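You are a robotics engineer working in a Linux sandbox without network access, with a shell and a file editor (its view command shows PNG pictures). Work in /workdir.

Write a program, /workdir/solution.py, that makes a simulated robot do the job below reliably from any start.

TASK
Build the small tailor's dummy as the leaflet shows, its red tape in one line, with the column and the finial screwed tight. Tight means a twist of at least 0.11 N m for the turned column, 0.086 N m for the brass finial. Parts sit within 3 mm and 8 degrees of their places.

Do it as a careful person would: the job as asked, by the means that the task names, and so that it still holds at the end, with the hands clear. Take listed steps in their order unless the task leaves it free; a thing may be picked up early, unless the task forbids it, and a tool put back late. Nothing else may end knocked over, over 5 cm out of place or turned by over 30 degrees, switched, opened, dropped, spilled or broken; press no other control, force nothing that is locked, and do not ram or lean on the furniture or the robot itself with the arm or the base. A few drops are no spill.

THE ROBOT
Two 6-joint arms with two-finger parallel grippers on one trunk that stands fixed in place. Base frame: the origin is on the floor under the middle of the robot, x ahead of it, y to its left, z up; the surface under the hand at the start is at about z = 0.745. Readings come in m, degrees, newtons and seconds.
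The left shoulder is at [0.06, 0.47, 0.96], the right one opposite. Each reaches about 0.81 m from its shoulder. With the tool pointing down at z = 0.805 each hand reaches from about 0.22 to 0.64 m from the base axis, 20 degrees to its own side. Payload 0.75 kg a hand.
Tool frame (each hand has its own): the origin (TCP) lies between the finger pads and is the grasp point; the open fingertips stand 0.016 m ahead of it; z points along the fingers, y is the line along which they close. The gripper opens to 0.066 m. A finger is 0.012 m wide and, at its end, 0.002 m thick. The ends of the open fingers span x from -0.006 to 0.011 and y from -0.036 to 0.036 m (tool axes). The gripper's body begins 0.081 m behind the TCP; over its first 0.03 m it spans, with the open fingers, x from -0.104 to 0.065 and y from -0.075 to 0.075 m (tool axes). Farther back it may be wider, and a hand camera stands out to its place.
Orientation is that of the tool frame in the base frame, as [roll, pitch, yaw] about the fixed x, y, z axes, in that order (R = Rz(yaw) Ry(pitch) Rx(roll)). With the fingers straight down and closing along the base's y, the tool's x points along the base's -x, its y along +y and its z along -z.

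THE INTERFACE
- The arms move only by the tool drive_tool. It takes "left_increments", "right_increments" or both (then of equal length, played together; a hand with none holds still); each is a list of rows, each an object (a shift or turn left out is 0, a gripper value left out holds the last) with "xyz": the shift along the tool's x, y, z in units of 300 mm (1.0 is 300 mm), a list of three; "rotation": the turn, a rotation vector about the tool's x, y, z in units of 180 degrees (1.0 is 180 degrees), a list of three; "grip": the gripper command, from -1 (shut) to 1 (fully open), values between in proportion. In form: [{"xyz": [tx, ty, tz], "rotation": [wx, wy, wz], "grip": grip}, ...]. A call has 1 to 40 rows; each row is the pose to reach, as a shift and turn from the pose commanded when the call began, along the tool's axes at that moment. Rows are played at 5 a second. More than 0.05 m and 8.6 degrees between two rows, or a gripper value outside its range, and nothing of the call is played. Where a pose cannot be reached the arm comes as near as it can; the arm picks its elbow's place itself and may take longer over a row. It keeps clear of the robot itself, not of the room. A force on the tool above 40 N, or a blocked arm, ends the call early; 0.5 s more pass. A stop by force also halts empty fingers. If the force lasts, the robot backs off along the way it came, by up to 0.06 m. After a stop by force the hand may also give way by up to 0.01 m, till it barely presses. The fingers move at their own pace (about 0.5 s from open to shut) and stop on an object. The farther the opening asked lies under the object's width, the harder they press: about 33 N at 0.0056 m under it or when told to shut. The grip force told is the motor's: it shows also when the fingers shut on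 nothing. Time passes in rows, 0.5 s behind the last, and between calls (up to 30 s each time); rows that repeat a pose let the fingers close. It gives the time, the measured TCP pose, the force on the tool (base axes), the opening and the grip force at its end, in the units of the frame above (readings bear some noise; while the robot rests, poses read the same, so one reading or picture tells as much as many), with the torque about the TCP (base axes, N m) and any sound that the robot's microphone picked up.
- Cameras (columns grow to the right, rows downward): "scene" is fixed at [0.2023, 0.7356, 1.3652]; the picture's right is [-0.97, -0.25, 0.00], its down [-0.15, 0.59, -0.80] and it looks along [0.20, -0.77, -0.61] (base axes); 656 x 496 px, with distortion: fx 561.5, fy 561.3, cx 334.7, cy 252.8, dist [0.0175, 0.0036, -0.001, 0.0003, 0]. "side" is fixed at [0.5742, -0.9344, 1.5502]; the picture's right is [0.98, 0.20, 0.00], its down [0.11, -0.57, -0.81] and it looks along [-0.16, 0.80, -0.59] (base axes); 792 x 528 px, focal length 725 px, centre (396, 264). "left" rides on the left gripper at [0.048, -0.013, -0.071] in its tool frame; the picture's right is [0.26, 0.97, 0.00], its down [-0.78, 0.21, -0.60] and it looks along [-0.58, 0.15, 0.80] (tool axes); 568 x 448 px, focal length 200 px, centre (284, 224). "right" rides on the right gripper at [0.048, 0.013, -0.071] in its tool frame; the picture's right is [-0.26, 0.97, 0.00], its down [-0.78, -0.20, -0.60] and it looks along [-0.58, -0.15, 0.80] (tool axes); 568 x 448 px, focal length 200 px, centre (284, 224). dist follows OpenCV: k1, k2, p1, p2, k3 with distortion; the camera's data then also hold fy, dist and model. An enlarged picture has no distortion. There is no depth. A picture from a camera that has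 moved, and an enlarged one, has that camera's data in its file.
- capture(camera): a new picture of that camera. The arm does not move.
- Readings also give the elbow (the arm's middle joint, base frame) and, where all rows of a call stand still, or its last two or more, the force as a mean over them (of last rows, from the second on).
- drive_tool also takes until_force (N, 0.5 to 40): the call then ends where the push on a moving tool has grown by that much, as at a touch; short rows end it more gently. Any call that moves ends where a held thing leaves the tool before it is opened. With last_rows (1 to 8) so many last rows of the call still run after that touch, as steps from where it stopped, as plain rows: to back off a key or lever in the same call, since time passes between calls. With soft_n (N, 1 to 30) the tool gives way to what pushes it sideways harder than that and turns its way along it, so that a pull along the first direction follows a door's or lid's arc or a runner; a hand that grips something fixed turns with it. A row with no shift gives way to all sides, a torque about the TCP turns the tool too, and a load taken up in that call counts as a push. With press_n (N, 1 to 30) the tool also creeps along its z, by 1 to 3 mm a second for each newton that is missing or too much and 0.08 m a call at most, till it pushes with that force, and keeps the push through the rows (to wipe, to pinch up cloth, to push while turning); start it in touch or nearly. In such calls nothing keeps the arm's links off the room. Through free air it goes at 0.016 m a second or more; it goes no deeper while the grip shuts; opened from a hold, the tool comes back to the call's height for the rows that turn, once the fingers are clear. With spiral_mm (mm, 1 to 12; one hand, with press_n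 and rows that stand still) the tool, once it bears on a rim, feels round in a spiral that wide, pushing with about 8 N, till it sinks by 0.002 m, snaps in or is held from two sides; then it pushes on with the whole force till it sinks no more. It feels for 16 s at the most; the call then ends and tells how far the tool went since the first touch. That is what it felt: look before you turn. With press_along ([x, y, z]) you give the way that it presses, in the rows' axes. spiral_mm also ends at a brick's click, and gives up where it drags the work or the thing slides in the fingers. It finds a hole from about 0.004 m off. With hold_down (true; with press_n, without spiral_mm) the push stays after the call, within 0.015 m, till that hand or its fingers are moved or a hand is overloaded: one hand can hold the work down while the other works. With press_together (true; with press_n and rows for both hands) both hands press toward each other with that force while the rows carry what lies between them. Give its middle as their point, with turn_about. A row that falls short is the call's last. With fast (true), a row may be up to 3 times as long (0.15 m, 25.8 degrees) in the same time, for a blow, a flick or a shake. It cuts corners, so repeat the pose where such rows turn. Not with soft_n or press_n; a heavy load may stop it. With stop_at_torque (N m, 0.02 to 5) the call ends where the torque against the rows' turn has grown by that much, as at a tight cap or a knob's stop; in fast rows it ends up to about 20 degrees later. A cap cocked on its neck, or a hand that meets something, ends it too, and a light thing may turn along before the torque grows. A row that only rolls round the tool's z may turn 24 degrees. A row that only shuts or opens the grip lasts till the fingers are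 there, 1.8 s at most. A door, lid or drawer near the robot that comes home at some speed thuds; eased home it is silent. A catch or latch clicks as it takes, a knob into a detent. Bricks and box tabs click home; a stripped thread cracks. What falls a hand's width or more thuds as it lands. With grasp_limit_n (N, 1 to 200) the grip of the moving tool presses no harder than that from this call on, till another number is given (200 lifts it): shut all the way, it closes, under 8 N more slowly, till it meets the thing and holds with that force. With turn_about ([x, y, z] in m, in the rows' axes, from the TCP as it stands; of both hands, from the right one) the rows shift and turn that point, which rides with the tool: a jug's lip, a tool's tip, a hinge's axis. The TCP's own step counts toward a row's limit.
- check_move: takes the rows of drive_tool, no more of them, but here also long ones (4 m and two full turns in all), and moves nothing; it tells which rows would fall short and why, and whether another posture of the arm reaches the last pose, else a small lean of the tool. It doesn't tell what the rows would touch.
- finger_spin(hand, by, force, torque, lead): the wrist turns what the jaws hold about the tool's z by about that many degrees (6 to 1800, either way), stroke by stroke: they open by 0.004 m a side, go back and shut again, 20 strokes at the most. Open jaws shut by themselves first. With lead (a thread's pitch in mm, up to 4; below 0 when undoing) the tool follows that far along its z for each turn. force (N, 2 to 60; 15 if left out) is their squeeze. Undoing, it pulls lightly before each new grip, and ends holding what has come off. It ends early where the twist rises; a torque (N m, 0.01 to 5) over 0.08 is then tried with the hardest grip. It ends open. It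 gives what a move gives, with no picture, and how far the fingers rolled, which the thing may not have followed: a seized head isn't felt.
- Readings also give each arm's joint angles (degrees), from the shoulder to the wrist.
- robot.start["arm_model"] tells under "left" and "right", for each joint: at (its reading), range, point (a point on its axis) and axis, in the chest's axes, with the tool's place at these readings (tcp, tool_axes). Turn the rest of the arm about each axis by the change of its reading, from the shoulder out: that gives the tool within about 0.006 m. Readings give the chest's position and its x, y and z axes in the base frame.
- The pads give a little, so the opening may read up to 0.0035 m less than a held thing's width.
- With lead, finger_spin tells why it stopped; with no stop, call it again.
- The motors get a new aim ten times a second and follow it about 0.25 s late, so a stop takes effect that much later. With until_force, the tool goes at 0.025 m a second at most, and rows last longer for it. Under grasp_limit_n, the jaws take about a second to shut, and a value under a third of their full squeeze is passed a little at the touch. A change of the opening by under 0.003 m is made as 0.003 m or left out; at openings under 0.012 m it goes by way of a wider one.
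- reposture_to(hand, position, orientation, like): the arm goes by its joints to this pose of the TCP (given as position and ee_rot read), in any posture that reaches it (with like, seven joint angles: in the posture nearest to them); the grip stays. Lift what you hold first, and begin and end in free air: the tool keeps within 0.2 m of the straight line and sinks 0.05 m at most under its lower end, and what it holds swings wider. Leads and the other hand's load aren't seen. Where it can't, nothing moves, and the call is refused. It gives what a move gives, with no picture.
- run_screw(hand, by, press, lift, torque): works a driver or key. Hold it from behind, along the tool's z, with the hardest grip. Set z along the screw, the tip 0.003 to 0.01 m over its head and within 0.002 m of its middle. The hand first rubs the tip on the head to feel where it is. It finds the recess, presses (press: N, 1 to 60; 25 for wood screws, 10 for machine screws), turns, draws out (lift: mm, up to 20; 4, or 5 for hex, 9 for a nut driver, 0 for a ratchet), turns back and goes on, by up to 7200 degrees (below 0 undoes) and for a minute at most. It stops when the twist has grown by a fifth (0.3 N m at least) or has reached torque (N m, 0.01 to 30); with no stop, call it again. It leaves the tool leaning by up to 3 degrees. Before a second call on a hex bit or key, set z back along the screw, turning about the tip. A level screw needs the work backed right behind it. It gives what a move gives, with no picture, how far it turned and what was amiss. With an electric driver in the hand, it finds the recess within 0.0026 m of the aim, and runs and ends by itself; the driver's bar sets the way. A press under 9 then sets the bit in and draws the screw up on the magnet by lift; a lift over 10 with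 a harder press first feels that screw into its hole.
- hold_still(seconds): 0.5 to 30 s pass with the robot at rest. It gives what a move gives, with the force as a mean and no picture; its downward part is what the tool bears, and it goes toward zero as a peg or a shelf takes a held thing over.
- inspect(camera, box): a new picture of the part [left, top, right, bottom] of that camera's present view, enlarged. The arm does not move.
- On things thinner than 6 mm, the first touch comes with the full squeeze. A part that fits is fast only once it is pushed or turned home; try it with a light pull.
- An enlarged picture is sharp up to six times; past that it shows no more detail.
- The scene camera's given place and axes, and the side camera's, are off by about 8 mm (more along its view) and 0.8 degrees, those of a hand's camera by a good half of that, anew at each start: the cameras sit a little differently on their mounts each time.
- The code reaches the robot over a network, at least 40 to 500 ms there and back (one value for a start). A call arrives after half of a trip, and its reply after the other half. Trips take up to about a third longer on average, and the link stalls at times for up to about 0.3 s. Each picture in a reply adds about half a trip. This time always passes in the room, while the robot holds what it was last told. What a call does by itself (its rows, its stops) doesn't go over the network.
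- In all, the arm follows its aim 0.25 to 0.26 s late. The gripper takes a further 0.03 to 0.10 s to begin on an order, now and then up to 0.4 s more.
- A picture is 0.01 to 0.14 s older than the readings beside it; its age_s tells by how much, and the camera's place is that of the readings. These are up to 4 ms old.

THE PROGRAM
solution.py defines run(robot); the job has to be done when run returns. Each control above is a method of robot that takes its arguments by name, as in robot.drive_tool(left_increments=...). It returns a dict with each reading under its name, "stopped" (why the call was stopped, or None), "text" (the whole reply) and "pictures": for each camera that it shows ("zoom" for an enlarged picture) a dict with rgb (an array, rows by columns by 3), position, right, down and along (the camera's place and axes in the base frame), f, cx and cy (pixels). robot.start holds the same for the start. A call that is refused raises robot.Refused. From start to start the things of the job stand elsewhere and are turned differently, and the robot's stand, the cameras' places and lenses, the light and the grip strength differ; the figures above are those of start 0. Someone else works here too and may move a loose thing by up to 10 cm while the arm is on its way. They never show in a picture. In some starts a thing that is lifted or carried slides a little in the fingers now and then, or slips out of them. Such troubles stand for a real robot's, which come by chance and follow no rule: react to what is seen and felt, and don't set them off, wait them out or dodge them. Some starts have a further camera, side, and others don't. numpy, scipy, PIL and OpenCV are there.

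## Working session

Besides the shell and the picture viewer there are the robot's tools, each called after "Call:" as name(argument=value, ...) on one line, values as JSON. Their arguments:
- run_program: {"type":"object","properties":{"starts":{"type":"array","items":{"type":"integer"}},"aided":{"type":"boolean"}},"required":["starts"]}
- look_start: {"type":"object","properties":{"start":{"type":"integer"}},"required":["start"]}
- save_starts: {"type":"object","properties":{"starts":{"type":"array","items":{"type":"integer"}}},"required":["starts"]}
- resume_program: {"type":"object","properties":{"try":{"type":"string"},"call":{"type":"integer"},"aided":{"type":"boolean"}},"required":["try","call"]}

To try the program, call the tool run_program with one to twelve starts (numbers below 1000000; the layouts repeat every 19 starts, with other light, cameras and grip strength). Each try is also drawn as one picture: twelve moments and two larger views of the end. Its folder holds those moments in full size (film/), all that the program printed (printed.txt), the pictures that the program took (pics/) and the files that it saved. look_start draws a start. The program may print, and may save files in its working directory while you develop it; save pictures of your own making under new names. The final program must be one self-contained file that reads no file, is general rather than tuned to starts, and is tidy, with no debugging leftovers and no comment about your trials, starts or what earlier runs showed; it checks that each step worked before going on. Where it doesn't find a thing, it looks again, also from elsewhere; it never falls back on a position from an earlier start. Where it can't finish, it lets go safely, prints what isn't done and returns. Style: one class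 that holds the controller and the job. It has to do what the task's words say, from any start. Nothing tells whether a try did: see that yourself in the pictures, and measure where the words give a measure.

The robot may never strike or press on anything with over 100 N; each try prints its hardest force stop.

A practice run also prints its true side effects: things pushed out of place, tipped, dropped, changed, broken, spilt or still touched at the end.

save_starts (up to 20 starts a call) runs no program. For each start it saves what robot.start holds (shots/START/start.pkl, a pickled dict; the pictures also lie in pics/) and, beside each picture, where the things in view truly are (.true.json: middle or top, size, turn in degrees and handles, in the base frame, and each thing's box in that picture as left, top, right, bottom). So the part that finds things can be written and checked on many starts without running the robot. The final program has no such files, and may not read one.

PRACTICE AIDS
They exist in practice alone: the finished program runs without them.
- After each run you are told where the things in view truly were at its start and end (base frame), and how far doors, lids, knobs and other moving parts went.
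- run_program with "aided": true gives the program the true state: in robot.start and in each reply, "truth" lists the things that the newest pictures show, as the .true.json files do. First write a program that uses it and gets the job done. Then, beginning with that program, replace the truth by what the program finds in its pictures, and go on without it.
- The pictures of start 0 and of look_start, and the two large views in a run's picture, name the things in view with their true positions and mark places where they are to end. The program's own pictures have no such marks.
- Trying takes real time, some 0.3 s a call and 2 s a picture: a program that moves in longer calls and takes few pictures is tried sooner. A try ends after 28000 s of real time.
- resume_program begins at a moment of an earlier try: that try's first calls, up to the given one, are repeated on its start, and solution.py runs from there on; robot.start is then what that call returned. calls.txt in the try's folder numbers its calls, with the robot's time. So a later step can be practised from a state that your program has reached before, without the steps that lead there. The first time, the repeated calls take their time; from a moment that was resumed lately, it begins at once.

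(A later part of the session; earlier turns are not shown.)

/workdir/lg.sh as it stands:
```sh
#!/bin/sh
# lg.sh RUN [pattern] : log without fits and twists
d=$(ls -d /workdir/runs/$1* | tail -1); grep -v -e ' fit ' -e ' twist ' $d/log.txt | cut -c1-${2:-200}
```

```bash
cd /workdir; ./lg.sh 041_start128 200 | head -150
```

```text
[12 t12] found scene foot(3,-4.1,-0.1,0,0) 
[15 t12] found scene hip(2.3,-3.8,0.5,0.1,0) 
[16 t12] found scene shoulder(2.6,-5.3,0.5,0.5,0) 
[17 t12] found scene waist(2,-6,-0,-0.2,0) 
[18 t12] found scene column(2.6,-3.6,-0.7,0.1,0.4) lying
[19 t12] found scene chest(2.4,-2.3,0.5,0.3,0) 
[20 t12] found scene neck(1.7,-4.6,-0,48,0) 
[21 t12] found scene collar(3.3,-7.1,-0,0,0.1) 
[22 t12] found scene finial(2.1,-5.1,0.5,0,0) 
[23 t12] found scene disc(1.6,-4.9,-0.3,0,0) 
[28 t42] watch left True
[38 t52] watch left True
[46 t61] watch left True
[57 t77] watch right True
[67 t87] watch right True
[76 t97] watch right True
[82 t97] survey foot(0.6,1.5,-0.1,0,0) column(1,1.7,-0.1,0.5,0.6) collar(-0.4,-0.1,0,0,0.1) hip(1.3,2.2,0.5,0.2,0) waist(-0.8,0.9,-0,0,0) chest(1.9,2,0.5,0.6,0) shoulder(-0.1,0.9,0.5,0.7,0) neck(0.1,1
[82 t97] survey neck(0.1,1.7,-0,-2.2,0)* leaflet (-2,1,-1) cpu 20
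[83 t97] misfit column aside 238.5 above -3.9 lean 93.6 turn 0.0 column(1,1.7,-0.1,0.5,0.6) column [0.285, 0.03, 0.761] yaw -90.0 tilt 93 []
[83 t97] take right 15 column(1,1.7,-0.1,0.5,0.6) column [0.285, 0.03, 0.761] yaw -90.0 tilt 93
[96 t122] held gap 8.6 column(1.5,1.2,-0.7,-7.7,0.7) column [0.285, 0.03, 0.761] yaw -82.0 tilt 93
[99 t124] check_hold column(1.5,1.3,-0.5,-5.3,-0.2) -> column(0.3,1,-1,-5.4,-0.2) moved (-0.4,0.2,-0.7,0.1,-0.1,-0) gap 8.6
[99 t124] put column [0.27 0.02 0.74]
[104 t134] check_hold column(2.5,3.3,-0.4,0,-0.5) -> column(0.8,2.3,0.3,0,-0.4) moved (0,-0.2,-0.1,-0.6,0.2,0) gap 8.6
[106 t139] creep right 1 (-0.5,-1.1,6.6) -> (-0.3,0.9,1.4) [-0.6, -2.5, 1.9]
[110 t143] put done column(1.5,1.1,0,0,0) column [0.268, 0.019, 0.785] yaw -88.0 tilt 0
[111 t143] misfit column aside 227.7 above -22.2 lean 0.0 turn 0.0 column(1.5,1.1,0,0,0) column [0.268, 0.019, 0.785] yaw -88.0 tilt 0 []
[111 t143] take left 0 disc(1.2,0.6,-0.3,0,0) disc [0.393, 0.07, 0.75] yaw 158.0 tilt 0
[128 t174] held gap 28.6 disc(1.2,1,-0.4,0,0) disc [0.393, 0.07, 0.75] yaw 158.0 tilt 0
[131 t176] check_hold disc(0.7,1.1,-0.1,0,0.2) -> disc(1.1,0.7,-0.9,0,1.1) moved (0.2,-0.1,0.2,0.5,0.8,0) gap 28.6
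[131 t176] put disc [0.27 0.22 0.74]
[135 t181] check_hold disc(1.1,1.7,-0.2,0,-0.9) -> disc(1.1,1.6,0.6,0,-0.8) moved (-0.1,0,0.1,0.1,0.2,-0) gap 28.6
[137 t186] creep left 1 (-0.4,-0.1,7.2) -> (0.3,-0.2,1.8) [-1.3, 1.6, 6.3]
[141 t190] put done disc(0.2,1.6,-0.2,0,0) disc [0.27, 0.218, 0.75] yaw 153.0 tilt 0
[142 t190] misfit column aside 227.8 above -22.2 lean 0.0 turn 0.0 column(1.4,1.4,0,0,0) column [0.268, 0.019, 0.785] yaw -88.0 tilt 0 []
[142 t190] take right -30 foot(2.1,2,-0.1,0,0) foot [0.476, -0.073, 0.76] yaw 65.0 tilt 0
[155 t214] held gap 7.3 foot(3.3,3.3,-0,0,0.1) foot [0.476, -0.073, 0.76] yaw 65.0 tilt 0
[156 t214] STOPPED stopped in row 40 (right hand): the arm was blocked; the commanded pose is now the measured one
[157 t225] creep right 1 (0,0,0) -> (0,-0,-0) [0.0, 1.7, 2.6]
[161 t229] slid foot(1.8,1.6,-0.1,0,0) foot [0.425, 0.038, 0.76] yaw 63.0 tilt 0
[162 t229] misfit column aside 158.2 above -22.2 lean 0.0 turn 0.0 column(1.7,1.4,-0,0,0) column [0.268, 0.019, 0.785] yaw -88.0 tilt 0 []
[162 t229] take left 0 foot(1.8,1.6,-0.1,0,0) foot [0.425, 0.038, 0.76] yaw 63.0 tilt 0
[177 t257] held gap 7.3 foot(1.7,1.5,-0.1,0,0) foot [0.425, 0.038, 0.76] yaw 63.0 tilt 0
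[178 t263] creep left 1 (92.7,-85.8,-1) -> (6.3,0.3,-1.1) [6.8, -5.6, -0.8]
[179 t265] creep left 1 (0,0,0) -> (-0.5,1,-0.1) [-0.2, 0.6, -0.2]
[183 t269] slid foot(1.7,1.1,-0.1,0,0) foot [0.338, 0.125, 0.76] yaw 60.0 tilt 0
[184 t269] misfit column aside 126.8 above -22.2 lean 0.0 turn 0.0 column(1.7,1.4,-0,0,0) column [0.268, 0.019, 0.785] yaw -88.0 tilt 0 []
[184 t269] misfit collar aside 339.6 above -77.2 lean 0.1 turn 0.0 collar(0.7,1.7,0,0,0.1) collar [0.548, 0.392, 0.75] yaw -133.0 tilt 0 []
[184 t269] misfit hip aside 445.8 above -87.2 lean 0.0 turn 0.0 hip(3.8,2.4,0.5,0.3,0) hip [0.452, -0.307, 0.772] yaw -92.0 tilt 0 []
[184 t269] misfit waist aside 249.7 above -132.2 lean 0.0 turn 117.3 waist(0.6,2.4,-0,0.1,0) waist [0.546, 0.264, 0.77] yaw 2.0 tilt 0 []
[184 t269] misfit chest aside 367.4 above -172.2 lean 0.0 turn 111.8 chest(3.8,1.9,0.5,0.7,0) chest [0.29, -0.243, 0.768] yaw -4.0 tilt 0 []
[184 t269] misfit shoulder aside 119.0 above -209.2 lean 0.0 turn 63.9 shoulder(1.1,1.9,0.5,0.8,0) shoulder [0.377, 0.235, 0.771] yaw -52.0 tilt 0 []
[184 t269] misfit neck aside 251.3 above -252.2 lean 0.0 turn 62.3 neck(1.9,3,0,-1.9,0) neck [0.589, 0.115, 0.764] yaw -51.0 tilt 0 []
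[188 t282] watch left True
[190 t282] misfit disc aside 116.6 above -274.2 lean 0.0 turn 0.0 disc(0.3,1.7,-0.2,0,0) disc [0.27, 0.218, 0.75] yaw 153.0 tilt 0 []
[190 t282] misfit finial aside 188.6 above -283.7 lean 0.0 turn 0.0 finial(0.9,2.8,0.6,0,0) finial [0.517, 0.185, 0.759] yaw 33.0 tilt 0 []
[191 t282] ADD column
[191 t282] misfit column aside 126.7 above -22.2 lean 0.0 turn 0.0 column(1.7,1.4,-0,0,0) column [0.268, 0.019, 0.785] yaw -88.0 tilt 0 []
[191 t282] take left 0 column(1.7,1.4,-0,0,0) column [0.268, 0.019, 0.785] yaw -88.0 tilt 0
[201 t300] held gap 28.1 column(2.7,1.4,-1,0,-1) column [0.267, 0.019, 0.786] yaw -88.0 tilt 1
[204 t302] check_hold column(2.7,2,-0.5,0,-0.8) -> column(1.5,1.5,0,0,-0.5) moved (-0.1,-0.2,1.1,-0.3,0.5,0) gap 28.1
[210 t320] watch right True
[216 t320] check_hold column(0.7,2.1,0.8,0,0.4) -> column(1.7,2.2,-0.3,0,0.2) moved (-0,-0,-0.6,-0.1,-0.1,-0) gap 28.1
[220 t325] check_hold column(1.1,2.2,0.3,0,0.2) -> column(1.6,2.3,-0.2,0,0.3) moved (-0,-0,-0.2,-0.1,-0.1,-0) gap 28.1
[225 t334] creep left 1 (0,0.2,7.5) -> (0.1,0.4,2.8) [-0.4, 1.2, 7.5]
[225 t334] misfit column aside 0.6 above 4.8 lean 0.2 turn 0.0 column(1.8,1.7,-0.9,0,0.2) column [0.338, 0.125, 0.813] yaw 50.0 tilt 0 [[-0.4, 1.2, 7.5]]
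[228 t334] check_hold column(1.8,1.7,-0.9,0,0.2) -> column(1.5,1.5,-0.9,0,0.2) moved (0.4,-0.1,0.5,-0.2,-0.2,-0) gap 28.1
[228 t334] misfit column aside 0.4 above 4.9 lean 0.2 turn 0.0 column(1.5,1.5,-0.9,0,0.2) column [0.338, 0.125, 0.813] yaw 50.0 tilt 0 [[-0.4, 1.2, 7.5]]
[230 t347] creep left 30 (-0.6,0.3,3.8) -> (0.1,0.5,3.4) [-3.4, 5.2, 5.1]
[230 t347] misfit column aside 0.8 above 4.5 lean 0.3 turn 0.0 column(1.9,1.8,-0.2,0,0.3) column [0.338, 0.125, 0.812] yaw 136.0 tilt 0 [[-3.4, 5.2, 5.1]]
[242 t372] regrip column(1.5,1.8,-0.4,0,0.2) column [0.338, 0.125, 0.812] yaw 135.0 tilt 0 foot [0.338, 0.125, 0.76] yaw 60.0 tilt 0
[242 t372] misfit column aside 0.5 above 4.3 lean 0.2 turn 0.0 column(1.5,1.8,-0.4,0,0.2) column [0.338, 0.125, 0.812] yaw 135.0 tilt 0 []
[276 t426] regrip column(1.6,1.7,-0.7,0,0.2) column [0.338, 0.125, 0.811] yaw -167.0 tilt 0 foot [0.338, 0.125, 0.76] yaw 60.0 tilt 0
[276 t426] misfit column aside 0.3 above 3.1 lean 0.2 turn 0.0 column(1.6,1.7,-0.7,0,0.2) column [0.338, 0.125, 0.811] yaw -167.0 tilt 0 []
[304 t471] regrip column(1.5,1.8,-0.7,0,0.2) column [0.338, 0.125, 0.81] yaw -111.0 tilt 0 foot [0.338, 0.125, 0.76] yaw 60.0 tilt 0
[304 t471] misfit column aside 0.4 above 2.1 lean 0.2 turn 0.0 column(1.5,1.8,-0.7,0,0.2) column [0.338, 0.125, 0.81] yaw -111.0 tilt 0 []
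[333 t518] regrip column(1.4,1.7,0.2,0,0.2) column [0.338, 0.125, 0.808] yaw -55.0 tilt 0 foot [0.338, 0.125, 0.76] yaw 60.0 tilt 0
[333 t518] misfit column aside 0.4 above 0.9 lean 0.2 turn 0.0 column(1.4,1.7,0.2,0,0.2) column [0.338, 0.125, 0.808] yaw -55.0 tilt 0 []
[378 t569] misfit column aside 0.1 above -0.3 lean 0.1 turn 0.0 column(1.3,1.5,-1,0,0.1) column [0.338, 0.125, 0.808] yaw 50.0 tilt 0 []
[378 t569] added column(1.5,1.4,-0.7,0,0.2) column [0.338, 0.125, 0.808] yaw 50.0 tilt 0
[379 t569] ADD collar
[379 t569] misfit collar aside 339.3 above -77.3 lean 0.1 turn 0.0 collar(0.7,1.7,0,0,0.1) collar [0.548, 0.392, 0.75] yaw -133.0 tilt 0 []
[379 t569] take left 0 collar(0.7,1.7,0,0,0.1) collar [0.548, 0.392, 0.75] yaw -133.0 tilt 0
[396 t603] held gap 41.3 collar(0.5,4.3,-0,0,0.2) collar [0.548, 0.39, 0.75] yaw -132.0 tilt 0
[401 t605] check_hold collar(-0.4,4.6,0.1,0,0.6) -> collar(0.8,3,-0.9,0,1.7) moved (0.4,-1.9,-0.3,-1,1.1,-0) gap 41.3
[408 t623] watch right True
[414 t623] check_hold collar(2,1.6,-0.5,0,-1.7) -> collar(1.2,2.3,1.4,0,-0.7) moved (-1.2,0.2,1.9,1.1,0.2,3.2) gap 41.3
[418 t628] check_hold collar(1.2,2.8,2.5,0,-1.8) -> collar(1.1,1.4,1.4,0,-0.4) moved (0.1,-0.1,-0.7,0.5,-0.3,4.1) gap 41.1
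[421 t635] creep left 1 (0.1,0.4,6.5) -> (1.2,-0.6,5.5) [0.1, 2.1, 4.2]
[421 t635] misfit collar aside 1.5 above 25.5 lean 0.5 turn 0.0 collar(0.7,1.9,1.6,0,-7.5) collar [0.34, 0.124, 0.851] yaw -177.0 tilt 8 [[0.1, 2.1, 4.2]]
[422 t642] creep left 17 (2.3,-1.2,5.5) -> (1.5,-1,2.8) [0.7, 2.7, 1.2]
[422 t642] misfit collar aside 0.7 above 22.8 lean 0.5 turn 0.0 collar(0.9,2.1,1.8,0,-18.5) collar [0.339, 0.124, 0.848] yaw -168.0 tilt 19 [[0.7, 2.7, 1.2]]
[423 t648] creep left 17 (1.8,-1.4,2.8) -> (1.7,-1.2,2.8) [1.5, 1.9, 0.1]
[423 t648] misfit collar aside 0.5 above 22.8 lean 0.5 turn 0.0 collar(0.8,2.3,1.8,0,-18.5) collar [0.339, 0.124, 0.848] yaw -168.0 tilt 19 [[1.5, 1.9, 0.1]]
[424 t656] creep left 17 (2,-1.5,2.8) -> (2,-1.3,2.8) [0.0, 0.0, 1.0]
[424 t656] misfit collar aside 0.5 above 22.7 lean 0.9 turn 0.0 collar(0.8,2.4,1.8,0,-18.1) collar [0.339, 0.124, 0.848] yaw -168.0 tilt 19 [[0.0, 0.0, 1.0]]
[424 t656] misfit collar aside 0.5 above 22.7 lean 0.9 turn 0.0 collar(0.8,2.4,1.8,0,-18.1) collar [0.339, 0.124, 0.848] yaw -168.0 tilt 19 [[0.0, 0.0, 1.0]]
[425 t657] creep left 1 (0,0,-10.3) -> (0.6,-0.5,1.4) [0.7, -1.0, -2.5]
[437 t657] check_hold collar(1.2,2.5,1.4,0,-16.9) -> collar(1.5,3.2,-1,0,-3.9) moved (-0.9,1.5,-2.3,2.2,15.1,-0.1) gap 39.5
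[444 t667] check_hold collar(2.6,3.3,-0.5,0,-4.7) -> collar(1.5,1.7,1.2,0,1.8) moved (0.2,-1.1,1.3,4.8,5.3,-7.6) gap 39.5
[452 t684] creep left 1 (0.1,0.5,5.1) -> (0.1,-0.4,0.3) [1.1, 0.4, 0.7]
[452 t684] misfit collar aside 0.5 above 20.3 lean 0.2 turn 0.0 collar(1.6,1.1,1.4,0,-1.8) collar [0.338, 0.125, 0.846] yaw -162.0 tilt 2 [[1.1, 0.4, 0.7]]
[453 t687] creep left 1 (0.1,-0.4,23.3) -> (0.4,-0.9,4.3) [-2.3, 4.4, 8.3]
[453 t687] misfit collar aside 1.0 above 1.3 lean 0.2 turn 0.0 collar(1.8,1.7,1.4,0,-0.8) collar [0.338, 0.124, 0.827] yaw -162.0 tilt 1 [[-2.3, 4.4, 8.3]]
[461 t691] misfit collar aside 0.4 above -0.3 lean 0.4 turn 0.0 collar(1.3,2.4,-0.2,0,0.4) collar [0.338, 0.124, 0.827] yaw -162.0 tilt 0 []
[461 t691] added collar(1.4,2.8,0.1,0,0.2) collar [0.338, 0.124, 0.827] yaw -162.0 tilt 0
[462 t691] ADD hip
[462 t691] misfit hip aside 446.6 above -87.1 lean 0.0 turn 0.0 hip(3.9,2.3,0.5,0.3,0) hip [0.452, -0.307, 0.772] yaw -92.0 tilt 0 []
[462 t691] take right -30 hip(3.9,2.3,0.5,0.3,0) hip [0.452, -0.307, 0.772] yaw -92.0 tilt 0
[476 t719] held gap 12.2 hip(5.1,2.9,-0.5,0.1,0.1) hip [0.451, -0.307, 0.773] yaw -92.0 tilt 0
[479 t721] check_hold hip(5.4,3.5,-1,0.3,0.2) -> hip(3.6,2.4,0.9,-0.2,0.4) moved (0.8,0.2,1.2,0.3,-0.4,-0.4) gap 12.2
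[485 t737] watch left True
[493 t737] check_hold hip(1.1,3.2,-1.5,0.8,-0.2) -> hip(1.1,2.3,0.4,1,-0.2) moved (0.7,-0.3,0.7,-0.4,0.2,0.2) gap 12.2
[497 t744] check_hold hip(2.5,1.5,-0,0.8,0) -> hip(1.6,2.7,-0.3,0.8,0.1) moved (-0.1,-0.1,-0.2,-0,-0,-0) gap 12.2
[505 t758] creep right 1 (1.1,0.6,6.4) -> (0.5,0.1,-0.2) [0.1, 1.5, 0.7]
[505 t758] misfit hip aside 0.8 above 9.9 lean 0.4 turn 0.0 hip(2.6,2.5,-0.5,0.7,-0.6) hip [0.339, 0.123, 0.87] yaw -116.0 tilt 1 [[0.1, 1.5, 0.7]]
[506 t760] creep right 1 (0.5,0.1,12.8) -> (0.6,0.7,2.5) [-0.1, -2.2, 3.9]
[506 t760] misfit hip aside 1.5 above -0.5 lean 0.5 turn 0.0 hip(2.9,2.2,-0.8,0.8,-0.5) hip [0.339, 0.124, 0.86] yaw -116.0 tilt 1 [[-0.1, -2.2, 3.9]]
[518 t764] misfit hip aside 0.3 above -0.1 lean 0.1 turn 0.0 hip(0.9,2,-0.4,0.8,0.1) hip [0.34, 0.124, 0.86] yaw -116.0 tilt 0 []
[518 t764] added hip(0.5,2.1,-0.3,0.8,0.1) hip [0.34, 0.124, 0.86] yaw -116.0 tilt 0
[519 t764] ADD waist
[519 t764] misfit waist aside 249.9 above -132.2 lean 0.0 turn 117.3 waist(0.8,2.8,-0,0.1,0) waist [0.546, 0.264, 0.77] yaw 2.0 tilt 0 []
[519 t764] take left 0 waist(0.8,2.8,-0,0.1,0) waist [0.546, 0.264, 0.77] yaw 2.0 tilt 0
[534 t796] held gap 12.0 waist(0.8,2.7,-0,0.1,0) waist [0.546, 0.264, 0.77] yaw 2.0 tilt 0
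[537 t798] check_hold waist(0.7,3.4,0.1,0.2,0.1) -> waist(0.7,2.4,-0.6,0.2,0.3) moved (0.2,-0.4,0.4,0.1,0.1,-0.1) gap 12.0
[543 t816] watch right True
[549 t816] check_hold waist(1.6,1.5,0.2,0.6,0.2) -> waist(1.1,1.7,-0.2,0.6,0.2) moved (0.1,-0.1,-0.3,0,0.1,-0) gap 12.0
[553 t822] check_hold waist(1.4,2.9,0.3,0.1,0.2) -> waist(1.5,1.6,-0.3,0.2,0.1) moved (-0,0.1,-0.2,-0,-0,0.2) gap 12.0
[556 t829] creep left 1 (-0.1,0.1,6.9) -> (0.6,-0.2,3.8) [-0.3, 1.4, 8.5]
[556 t829] misfit waist aside 0.8 above 8.8 lean 0.2 turn 0.0 waist(1,2.9,-0,-0.1,0.2) waist [0.34, 0.123, 0.911] yaw -115.0 tilt 0 [[-0.3, 1.4, 8.5]]
[557 t835] creep left 17 (1.1,-0.6,3.8) -> (-0.1,-0,-0.1) [-1.1, 2.2, -1.3]
[557 t835] misfit waist aside 0.7 above 4.9 lean 0.1 turn 0.4 waist(0.9,2.6,0.1,0.5,0.1) waist [0.339, 0.124, 0.907] yaw -116.0 tilt 0 [[-1.1, 2.2, -1.3]]
[558 t837] creep left 1 (-0.6,0.3,7.9) -> (0.1,0.1,2.9) [-0.7, 0.2, 7.7]
[558 t837] misfit waist aside 0.2 above -0.1 lean 0.1 turn 0.2 waist(1.5,2.4,0.1,0.7,0.1) waist [0.339, 0.124, 0.902] yaw -116.0 tilt 0 [[-0.7, 0.2, 7.7]]
[566 t841] misfit waist aside 0.2 above -0.0 lean 0.1 turn 0.2 waist(0.9,2,0.2,0.6,0.1) waist [0.339, 0.124, 0.902] yaw -116.0 tilt 0 []
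[566 t841] added waist(0.8,2.1,0.2,0.6,0.1) waist [0.339, 0.124, 0.902] yaw -116.0 tilt 0
[567 t841] ADD chest
[567 t841] misfit chest aside 368.2 above -172.2 lean 0.0 turn 112.1 chest(3.9,1.3,0.5,0.7,0) chest [0.29, -0.243, 0.768] yaw -4.0 tilt 0 []
[567 t841] take right -42 chest(3.9,1.3,0.5,0.7,0) chest [0.29, -0.243, 0.768] yaw -4.0 tilt 0
[576 t862] forget chest(3.9,1.3,0.5,0.7,0) confirm
[576 t862] recover Trouble('the chest is not where it was') confirm:1714 < take_hold:1742 < pick:1754 < add:2076
[616 t873] ADD chest
[621 t939] watch left True
[624 t939] found left chest(4.1,1.1,0.5,0.6,0) 
[624 t939] misfit chest aside 368.3 above -172.2 lean 0.0 turn 112.0 chest(4.1,1.1,0.5,0.6,0) chest [0.29, -0.243, 0.768] yaw -4.0 tilt 0 []
[624 t939] take right -42 chest(4.1,1.1,0.5,0.6,0) chest [0.29, -0.243, 0.768] yaw -4.0 tilt 0
[634 t968] forget chest(4.1,1.1,0.5,0.6,0) confirm
[634 t968] recover Trouble('the chest is not where it was') confirm:1714 < take_hold:1742 < pick:1754 < add:2076
[679 t979] ADD chest
[684 t1055] watch left True
```

```bash
cd /workdir; grep -n "^\[57[0-9] " runs/041_start128/log.txt | cut -c1-260; ls runs/041_start128/o | head -30; cat src/c_filter.py
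```

```text
444:[575 t862]      fit 222 right chest n 100 share 0.53 sur 3.7 chest(3.9,1.3,0.5,0.7,0)
445:[576 t862]      fit 223 right chest n 85 share 0.53 sur 0.9 chest(3.9,1.3,0.5,0.7,0)
446:[576 t862] forget chest(3.9,1.3,0.5,0.7,0) confirm
447:[576 t862] recover Trouble('the chest is not where it was') confirm:1714 < take_hold:1742 < pick:1754 < add:2076
008_scene_hip.jpg
009_scene_hip.jpg
010_scene_hip.jpg
011_scene_hip.jpg
012_scene_hip.jpg
013_scene_hip.jpg
014_scene_hip.jpg
015_scene_hip.jpg
020_scene_shoulder.jpg
025_scene_waist.jpg
032_scene_chest.jpg
1000_right_chest.jpg
1001_right_chest.jpg
1002_right_chest.jpg
1003_right_chest.jpg
1004_right_chest.jpg
1005_right_chest.jpg
1006_right_chest.jpg
1007_right_chest.jpg
1008_right_chest.jpg
1009_right_chest.jpg
1010_right_chest.jpg
1011_right_chest.jpg
1012_right_chest.jpg
1013_right_chest.jpg
1014_right_chest.jpg
1015_right_chest.jpg
1016_right_chest.jpg
1017_right_chest.jpg
1018_right_chest.jpg
# -------------------------------------------------------------------- the robot

BACK_OFF, LIFT = 0.055, 0.03
# How far a part that cannot be grasped is pushed, and how far apart the fingers are for that.
NUDGE, NUDGE_GAP = 0.06, 0.012
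TILTS = (0, 15, -15, 30, -30, 42, -42, 54, -54)
FLEX = spread(0.5, 0.1)
TABLE = np.mgrid[0.16:0.8:0.005, -0.53:0.86:0.005, 0:1].reshape(3, -1).T
# Where the hands' cameras are pointed in turn to see the whole table.
SURVEY = [('left', 0.42, 0.18), ('left', 0.55, 0.42), ('left', 0.3, 0.55),
          ('right', 0.36, 0.08), ('right', 0.55, -0.05), ('right', 0.36, -0.3)]
# Where else they are pointed when a part is missing.
OUTSKIRTS = [('left', 0.6, 0.1), ('left', 0.24, 0.2), ('left', 0.3, 0.75), ('left', 0.62, 0.68),
             ('right', 0.6, -0.35), ('right', 0.24, -0.12)]
# How far tightening the finial turns the neck on its tenon.
NECK_PLAY = 3.5 * DEG
# How far the wrist rolls to either side in screwing.
STROKE = 145 * DEG
BUILDER, HELPER = 'left', 'right'


class Trouble(Exception):
    """A step did not work."""


class DummyBuilder:
    """Knows where everything is, moves the arms and does the job."""

    def __init__(self, robot):
        self.robot, self.reply = robot, robot.start
        pictures = robot.start['pictures']
        self.fixed_cameras = [camera for camera in ('scene', 'side') if camera in pictures]
        self.lens = {camera: picture_lens(p) for camera, p in pictures.items()}
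        self.size = {camera: np.array(p['rgb'].shape[1::-1]) for camera, p in pictures.items()}
        self.gains = {camera: white_balance(p) for camera, p in pictures.items()}
        self.cloud = {name: skin(name, 5 * MM)[0] for name in SHAPES}
        self.leaflet = np.mgrid[0.55:0.56, -0.2:0.56:0.01, TABLE_Z:1.02:0.01].reshape(3, -1).T
        self.tape, self.built, self.site, self.taken_from = {}, [], None, None
        self.surveyed, self.last_seen, self.setbacks = False, {}, 0
        self.random = np.random.default_rng(0)

        # Every frame hangs on a parent and has six error states; an arm has nine more.
        frames = [*SIDE, *(camera + ' camera' for camera in pictures), *SHAPES]
        self.slot = {name: np.arange(6 * i, 6 * i + 6) for i, name in enumerate(frames)}
        for i, hand in enumerate(SIDE):
            self.slot[hand + ' arm'] = 6 * len(frames) + np.arange(9 * i, 9 * i + 9)
        self.state = np.zeros(6 * len(frames) + 18)
        self.covariance = np.zeros((len(self.state),) * 2)
        self.parent, self.offset = {}, {}
        self.joints, self.command, self.extra_lag = {}, {}, {}
        for hand in SIDE:
            self.attach(hand, None, self.tool_reading(hand), FLEX)
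            self.loosen(hand + ' arm', np.append(np.array([1.2, 0.6, 0.6, 2.5, 2.5, 2.5]) * DEG,
                                                 [4.5 * MM] * 3))
            self.attach(hand + ' camera', hand,
                        inverse(self.offset[hand]) @ picture_pose(pictures[hand]),
                        spread((4, 4, 7), 0.45))
            self.joints[hand] = solve_arm(hand, self.offset[hand])
            self.command[hand] = None
            self.extra_lag[hand] = np.zeros((2, 6))
        for camera in self.fixed_cameras:
            self.attach(camera + ' camera', None, picture_pose(pictures[camera]),
                        spread((7, 7, 12), 0.7))

    # ---- the filter

    def attach(self, name, parent, offset, deviations):
        """Starts a frame's estimate afresh, at an offset from its parent."""
        slot = self.slot[name]
        self.parent[name], self.offset[name] = parent, offset
        self.state[slot] = self.covariance[slot] = self.covariance[:, slot] = 0
        self.loosen(name, deviations)

    def hand_over(self, name, parent, deviations):
        self.attach(name, parent, inverse(self.pose(parent)) @ self.pose(name), deviations)

    def loosen(self, name, deviations):
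        self.covariance[self.slot[name], self.slot[name]] += deviations ** 2

    def redefine(self, name, change):
        """Moves a frame within its body and keeps what is known about it."""
        slot, axes = self.slot[name], np.kron(np.eye(2), change[:3, :3].T)
        self.offset[name] = self.offset[name] @ from_vector(self.state[slot]) @ change
        self.state[slot] = 0
        self.covariance[slot] = axes @ self.covariance[slot]
        self.covariance[:, slot] = self.covariance[:, slot] @ axes.T

    def forget(self, name):
        """Gives up a part's place, and those of the parts that were built on it."""
        lost = self.built[self.built.index(name):] if name in self.built else []
        self.built = [part for part in self.built if part not in lost]
        self.last_seen[name] = self.pose(name)[:2, 3]
        for part in [part for part in self.parts() if {name, *lost} & set(self.chain(part))]:
            del self.parent[part]

    def chain(self, name):
        return [] if name is None else [name, *self.chain(self.parent[name])]

    def parts(self):
        return [name for name in SHAPES if name in self.parent]

    def pose(self, name, state=None):
        """The best estimate of a frame in the base frame."""
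        if name is None:
            return np.eye(4)
        state = self.state if state is None else state
        pose = self.offset[name] @ from_vector(state[self.slot[name]])
        if name not in SIDE:
            return self.pose(self.parent[name], state) @ pose
        errors, joints = state[self.slot[name + ' arm']], self.joints[name]
        return (shift(*errors[6:]) @ forward(name, joints + errors[:6])
                @ inverse(forward(name, joints)) @ pose)

    def relative(self, observer, name, state=None):
        """A frame's pose from another frame, and how it changes with the states."""
        state = self.state if state is None else state
        frames = set(self.chain(observer)) ^ set(self.chain(name))
        frames |= {hand + ' arm' for hand in frames & set(SIDE)}
        pose = inverse(self.pose(observer, state)) @ self.pose(name, state)
        jacobian = np.zeros((6, len(state)))
        for index in itertools.chain(*(self.slot[key] for key in frames)):
            nudged = state.copy()
            nudged[index] += 1e-4
            change = inverse(self.pose(observer, nudged) @ pose) @ self.pose(name, nudged)
            jacobian[:, index] = np.append(change[:3, 3], change[[2, 0, 1], [1, 2, 0]]) * 1e4
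        return pose, jacobian

    def doubt(self, observer, name):
        """The standard deviations of a frame's pose as seen from another."""
        jacobian = self.relative(observer, name)[1]
        return np.sqrt(np.diag(jacobian @ self.covariance @ jacobian.T))

    def fuse(self, observer, name, fit, floor):
        """Takes in a fitted outline, trusting it no further than the floor's covariance."""
        limit = np.linalg.inv(floor)
        damping = limit @ np.linalg.inv(fit.curvature + limit)
        curvature, slope = damping @ fit.curvature, damping @ fit.slope
        change = np.zeros_like(self.state)
        for _ in range(2):
            pose, jacobian = self.relative(observer, name, self.state + change)
            cross = self.covariance @ jacobian.T
            gain = cross @ np.linalg.inv(np.eye(6) + curvature @ jacobian @ cross)
            change = -gain @ (curvature @ (between(fit.pose, pose) - jacobian @ change) + slope)
        self.state += change
        self.covariance -= gain @ curvature @ cross.T
        self.covariance = (self.covariance + self.covariance.T) / 2

    def tool_reading(self, hand):
        turn = Rotation.from_euler('xyz', self.reply[hand + '_ee_rot'], degrees=True)
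        return frame(turn.as_matrix(), self.reply[hand + '_position'])

    def tool_moved(self, hand, reading):
        """Takes a new reading of a tool; what was known of the arm's flex fades with the way."""
        way, slot = between(self.offset[hand], reading), self.slot[hand]
        kept = math.exp(-np.linalg.norm(way[:3]) / 0.25 - np.linalg.norm(way[3:]) / 0.8)
        self.state[slot] *= kept
        self.covariance[slot] *= kept
        self.covariance[:, slot] *= kept
        self.loosen(hand, FLEX * math.sqrt(1 - kept ** 2))
        self.offset[hand], self.joints[hand] = reading, solve_arm(hand, reading)

    def call(self, control, **arguments):
        """Uses a control that moves or waits, and takes in its readings."""
        try:
            self.reply = getattr(self.robot, control)(**arguments)
        except self.robot.Refused as refusal:
            raise Trouble(f'{control} was refused: {refusal}') from refusal
        for hand in SIDE:
            self.tool_moved(hand, self.tool_reading(hand))
        return self.reply

    def gap(self, hand):
        return self.reply[hand + '_finger_gap']

    def touches(self, hand):
        """Whether a tool meets more force than the joints' friction accounts for."""
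        return np.linalg.norm(self.reply[hand + '_ft_force']) > 12

    # ---- looking

    def view(self, camera, box=None):
        """A new picture, whole or of a box, with its colours evened out."""
        box = (0, 0, *self.size[camera]) if box is None else box
        picture = self.robot.inspect(camera=camera, box=[int(v) for v in box])['pictures']['zoom']
        eye = camera + ' camera'
        if camera in SIDE:
            self.tool_moved(camera, picture_pose(picture) @ inverse(self.offset[eye]))
        image = cv2.GaussianBlur(picture['rgb'].astype(np.float32), (0, 0), 0.7)
        return SimpleNamespace(camera=camera, eye=eye, image=image * self.gains[camera],
                               lens=picture_lens(picture), odds=None)

    def close_up(self, camera, points, margin):
        """An enlarged picture of points with a margin round them, or None if out of sight."""
        local, size = apply(inverse(self.pose(camera + ' camera')), points), self.size[camera]
        pixels = project(self.lens[camera], local)
        seen = (local[:, 2] > 0.02) & np.all((pixels > 0) & (pixels < size), 1)
        if seen.mean() < 0.4:
            return None
        low, high = pixels[seen].min(0), pixels[seen].max(0)
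        scale = self.lens[camera][0] / local[seen, 2].mean()
        room = (high - low) * 1.5 + 2 * margin * scale
        span = size * min(max(*room / size, 1 / 6, scale * MM / 6), 1)
        corner = np.clip((low + high - span) / 2, 0, size - span)
        return self.view(camera, (*corner, *(corner + span)))

    def hider(self, eye, name=None):
        """A test of which points, in a camera's frame, the robot or other parts hide."""
        camera = self.pose(eye)
        others = {other: inverse(self.pose(other)) @ camera
                  for other in self.parts() if other != name}
        arms = [self.true_arm(hand, self.joints[hand], self.gap(hand)) for hand in SIDE]

        def hidden(points):
            mask = behind_deck(apply(camera, points), camera[:3, 3])
            for _, centres, radii in arms:
                mask |= behind_balls(apply(camera, points), camera[:3, 3], centres, 0.8 * radii)
            for other, pose in others.items():
                mask |= hidden_by(other, apply(pose, points), pose[:3, 3])
            return mask
        return hidden

    def in_sight(self, camera, name):
        """The share of a part that a camera should see."""
        eye = camera + ' camera'
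        points = apply(inverse(self.pose(eye)) @ self.pose(name), self.cloud[name][::3])
        pixels = project(self.lens[camera], points)
        shown = np.all((pixels > 0) & (pixels < self.size[camera]), 1)
        return np.mean(shown & ~self.hider(eye, name)(points))

    def outline_function(self, view, name):
        """Gives for a pose in the camera's frame the edges that should be in sight."""
        if name in SIDE:
            return lambda pose: finger_outline(self.gap(name))
        hidden = self.hider(view.eye, name)
        alike = {other: inverse(self.pose(other)) @ self.pose(view.eye) for other in self.parts()
                 if other != name and SHAPES[name].taped and SHAPES[other].taped}

        def outline_at(pose):
            eye = inverse(pose)[:3, 3]
            outline = part_outline(name, eye, max(7 * np.linalg.norm(eye) / view.lens[0], MM))
            points = apply(pose, outline[:, :3])
            unseen = hidden(points) | (outline[:, 9] == RED) & (not self.tape_known(name))
            for other, camera in alike.items():
                local = apply(camera, points)
                in_front = hidden_by(other, local, 2 * local - camera[:3, 3])
                unseen |= contains(other, local, -1.5 * MM) | in_front & (outline[:, 10] == UNLIKE)
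            return outline[~unseen]
        return outline_at

    def fit(self, view, name, within=None):
        """Fits a part, or a hand's fingers, near where it is expected; None if it isn't there."""
        expected, jacobian = self.relative(view.eye, name)
        centre = np.zeros(3) if name in SIDE else middle(name)
        ray = apply(expected, centre)
        distance, along = np.linalg.norm(ray), unit(ray) @ expected[:3, :3]
        pivot = np.eye(6)
        pivot[:3, 3:] = np.cross(centre, np.eye(3)).T
        floor = np.diag(spread(0.12 + 0.25 * distance / view.lens[0] / MM, 0.8) ** 2)
        floor[:3, :3] += np.outer(along, along) * (0.015 * distance) ** 2
        floor = pivot @ floor @ pivot.T
        covariance = jacobian @ self.covariance @ jacobian.T
        across = np.eye(3) - np.outer(along, along)
        sideways = math.sqrt(np.linalg.eigvalsh(across @ covariance[:3, :3] @ across)[-1])
        reach = min((within or 3.5 * sideways) * view.lens[0] / ray[2] + 2, 150)
        depths = (0, -0.005, 0.005, -0.01, 0.01, -0.015, 0.015) if name in SIDE else (0,)
        outline_at = self.outline_function(view, name)
        fits = [fit_outline(view, outline_at, shift(z=depth) @ expected, covariance + floor, reach)
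                for depth in depths]
        fit = max(filter(None, fits), key=lambda fit: fit.count, default=None)
        if fit is not None:
            miss = between(expected, fit.pose)
            fit.surprise, fit.floor = miss @ np.linalg.solve(covariance + floor, miss), floor
        return fit

    def measure(self, view, name, within=None, count=22, share=0.55):
        fit = self.fit(view, name, within)
        if fit is None or fit.count < count or fit.share < share or fit.surprise > 30:
            return False
        self.fuse(view.eye, name, fit, fit.floor)
        if name in self.tape:
            self.read_tape(view, name, fit.pose)
        return True

    def tape_known(self, name):
        if name not in self.tape:
            return True
        votes = self.tape[name]
        aside = abs(wrap(np.linspace(0, 2 * math.pi, len(votes), endpoint=False))) > 20 * DEG
        return votes[0] > votes[aside].max() + 3

    def read_tape(self, view, name, pose):
        """Adds what a picture shows of a part's tape, and turns its frame to agree."""
        known, votes = self.tape_known(name), self.tape[name]
        turns = np.linspace(0, 2 * math.pi, len(votes), endpoint=False)
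        votes += tape_votes(view, name, pose, turns, self.hider(view.eye, name))
        nearness = np.exp(-(wrap(turns - turns[:, None]) / 0.15) ** 2)
        best = np.argmax(nearness @ votes)
        if votes[best] < votes[0] + 0.5 or known and nearness[0, best] > 0.01:
            return
        centre = shift(y=SHAPES[name].rings[1:-1, 3].mean())
        self.redefine(name, centre @ frame(rot_z(turns[best])) @ inverse(centre))
        self.loosen(name, spread((0.5, 1, 0), (0, 0, 4)))
        self.tape[name] = np.roll(votes, -best)

    def look(self, name, cameras):
        """Measures a part with each of these cameras; gives those that saw it."""
        saw = []
        for camera in [camera for camera in cameras if self.in_sight(camera, name) > 0.15]:
            margin = 3 * self.doubt(camera + ' camera', name)[:3].max() + 3 * MM
            view = self.close_up(camera, apply(self.pose(name), self.cloud[name]), margin)
            if view is not None and self.measure(view, name):
                saw.append(camera)
        return saw

    def gauge_camera(self, hand):
        """Looks at a hand's fingers as long as it is unclear where its camera sits."""
        if self.doubt(hand + ' camera', hand)[:3].max() > 0.9 * MM:
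            size = self.size[hand]
            self.measure(self.view(hand, (*size / 4, *size * 3 / 4)), hand, share=0.75)
```

```bash
cd /workdir; ls runs/041_start128/o | grep -E "^22[0-9]"; grep -n "confirm" -B3 runs/041_start123/log.txt | cut -c1-200 | head -60; ls runs/041_start123/o | wc -l
```

```text
2200_right_chest.jpg
2201_right_chest.jpg
2202_right_chest.jpg
2203_right_chest.jpg
2204_right_chest.jpg
2205_right_chest.jpg
2206_right_chest.jpg
2207_right_chest.jpg
2208_right_chest.jpg
2209_right_chest.jpg
2210_right_chest.jpg
2211_right_chest.jpg
2212_right_chest.jpg
2213_right_chest.jpg
2214_right_chest.jpg
2215_right_chest.jpg
2216_right_chest.jpg
2217_right_chest.jpg
2218_right_chest.jpg
2219_right_chest.jpg
2220_right_chest.jpg
2221_right_chest.jpg
2222_right_chest.jpg
2223_right_chest.jpg
2224_right_chest.jpg
2225_right_chest.jpg
2226_right_chest.jpg
2227_right_chest.jpg
2228_right_chest.jpg
2229_right_chest.jpg
222_right_chest.jpg
2231_left_chest.jpg
2232_left_chest.jpg
2233_left_chest.jpg
2234_left_chest.jpg
2235_left_chest.jpg
2236_left_chest.jpg
2237_left_chest.jpg
2238_left_chest.jpg
2239_left_chest.jpg
223_right_chest.jpg
2242_right_chest.jpg
2243_right_chest.jpg
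2244_scene_chest.jpg
2245_scene_chest.jpg
2246_scene_chest.jpg
2247_scene_chest.jpg
2248_scene_chest.jpg
2249_scene_chest.jpg
224_scene_chest.jpg
2250_scene_chest.jpg
2251_scene_chest.jpg
2252_scene_chest.jpg
2253_scene_chest.jpg
2254_scene_chest.jpg
2255_scene_chest.jpg
2256_scene_chest.jpg
2257_scene_chest.jpg
2258_scene_chest.jpg
2259_scene_chest.jpg
225_scene_chest.jpg
2260_scene_chest.jpg
2261_scene_chest.jpg
2262_scene_chest.jpg
2263_scene_chest.jpg
2264_scene_chest.jpg
2265_scene_chest.jpg
2266_scene_chest.jpg
2267_scene_chest.jpg
2268_scene_chest.jpg
2269_scene_chest.jpg
226_scene_chest.jpg
2270_scene_chest.jpg
2271_scene_chest.jpg
2272_scene_chest.jpg
2273_scene_chest.jpg
2274_scene_chest.jpg
2275_scene_chest.jpg
2276_scene_chest.jpg
2277_scene_chest.jpg
2278_scene_chest.jpg
2279_scene_chest.jpg
227_scene_chest.jpg
2280_scene_chest.jpg
2281_scene_chest.jpg
2282_scene_chest.jpg
2283_scene_chest.jpg
2284_scene_chest.jpg
2285_scene_chest.jpg
2286_scene_chest.jpg
2287_scene_chest.jpg
2288_scene_chest.jpg
2289_scene_chest.jpg
228_scene_chest.jpg
2290_scene_chest.jpg
2291_scene_chest.jpg
2292_left_chest.jpg
2293_left_chest.jpg
2294_left_chest.jpg
2295_left_chest.jpg
2296_left_chest.jpg
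2297_left_chest.jpg
2298_left_chest.jpg
2299_left_chest.jpg
229_scene_chest.jpg
189-[173 t154]      fit 155 left column n 53 share 0.68 sur 1.9 column(-5.4,-0.1,-0.1,83.8,-0.3)
190-[175 t156]      fit 156 left column n 35 share 0.45 sur 1.1 column(-6.8,-0.7,-0.4,84.3,-0.1)
191-[176 t156]      fit 157 left column n 30 share 0.45 sur 0.1 column(-6.8,-0.7,-0.4,84.3,-0.1)
192:[176 t156] forget column(-6.8,-0.7,-0.4,84.3,-0.1) confirm
193:[176 t156] recover Trouble('the column is not where it was') confirm:1714 < take_hold:1745 < pick:1754 < relay:1781
--
207-[192 t176]      fit 167 scene column None column(-7.4,-2.1,-1,84.2,-0.1)
208-[194 t178]      fit 168 left column n 18 share 0.23 sur 1.9 column(-7.4,-2.1,-1,84.2,-0.1)
209-[195 t178]      fit 169 left column n 34 share 0.52 sur 0.8 column(-7.4,-2.1,-1,84.2,-0.1)
210:[195 t178] forget column(-7.4,-2.1,-1,84.2,-0.1) confirm
211:[195 t178] recover Trouble('the column is not where it was') confirm:1714 < take_hold:1745 < pick:1754 < relay:1781
--
224-[210 t197]      fit 178 left column n 50 share 0.64 sur 3.1 column(-5.2,-0.3,-0.2,83.9,-0.3)
225-[212 t199]      fit 179 left column n 24 share 0.30 sur 2.5 column(-7.1,-1.6,-0.6,84.5,-0.2)
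226-[213 t199]      fit 180 left column n 33 share 0.50 sur 0.5 column(-7.1,-1.6,-0.6,84.5,-0.2)
227:[213 t199] forget column(-7.1,-1.6,-0.6,84.5,-0.2) confirm
228:[213 t199] recover Trouble('the column is not where it was') confirm:1714 < take_hold:1745 < pick:1754 < relay:1781
--
242-[229 t219]      fit 190 scene column None column(-6.9,-1.6,-0.7,84.2,-0.2)
243-[231 t221]      fit 191 left column n 21 share 0.27 sur 2.5 column(-6.9,-1.6,-0.7,84.2,-0.2)
244-[232 t221]      fit 192 left column n 35 share 0.52 sur 0.6 column(-6.9,-1.6,-0.7,84.2,-0.2)
245:[232 t221] forget column(-6.9,-1.6,-0.7,84.2,-0.2) confirm
246:[232 t221] recover Trouble('the column is not where it was') confirm:1714 < take_hold:1745 < pick:1754 < relay:1781
--
260-[248 t240]      fit 202 scene column None column(-7.2,-2,-0.9,84.2,-0.2)
261-[250 t242]      fit 203 left column n 13 share 0.18 sur 2.7 column(-7.2,-2,-0.9,84.2,-0.2)
262-[251 t242]      fit 204 left column n 34 share 0.52 sur 1.2 column(-7.2,-2,-0.9,84.2,-0.2)
263:[251 t242] forget column(-7.2,-2,-0.9,84.2,-0.2) confirm
264:[251 t242] recover Trouble('the column is not where it was') confirm:1714 < take_hold:1745 < pick:1754 < relay:1781
157
```

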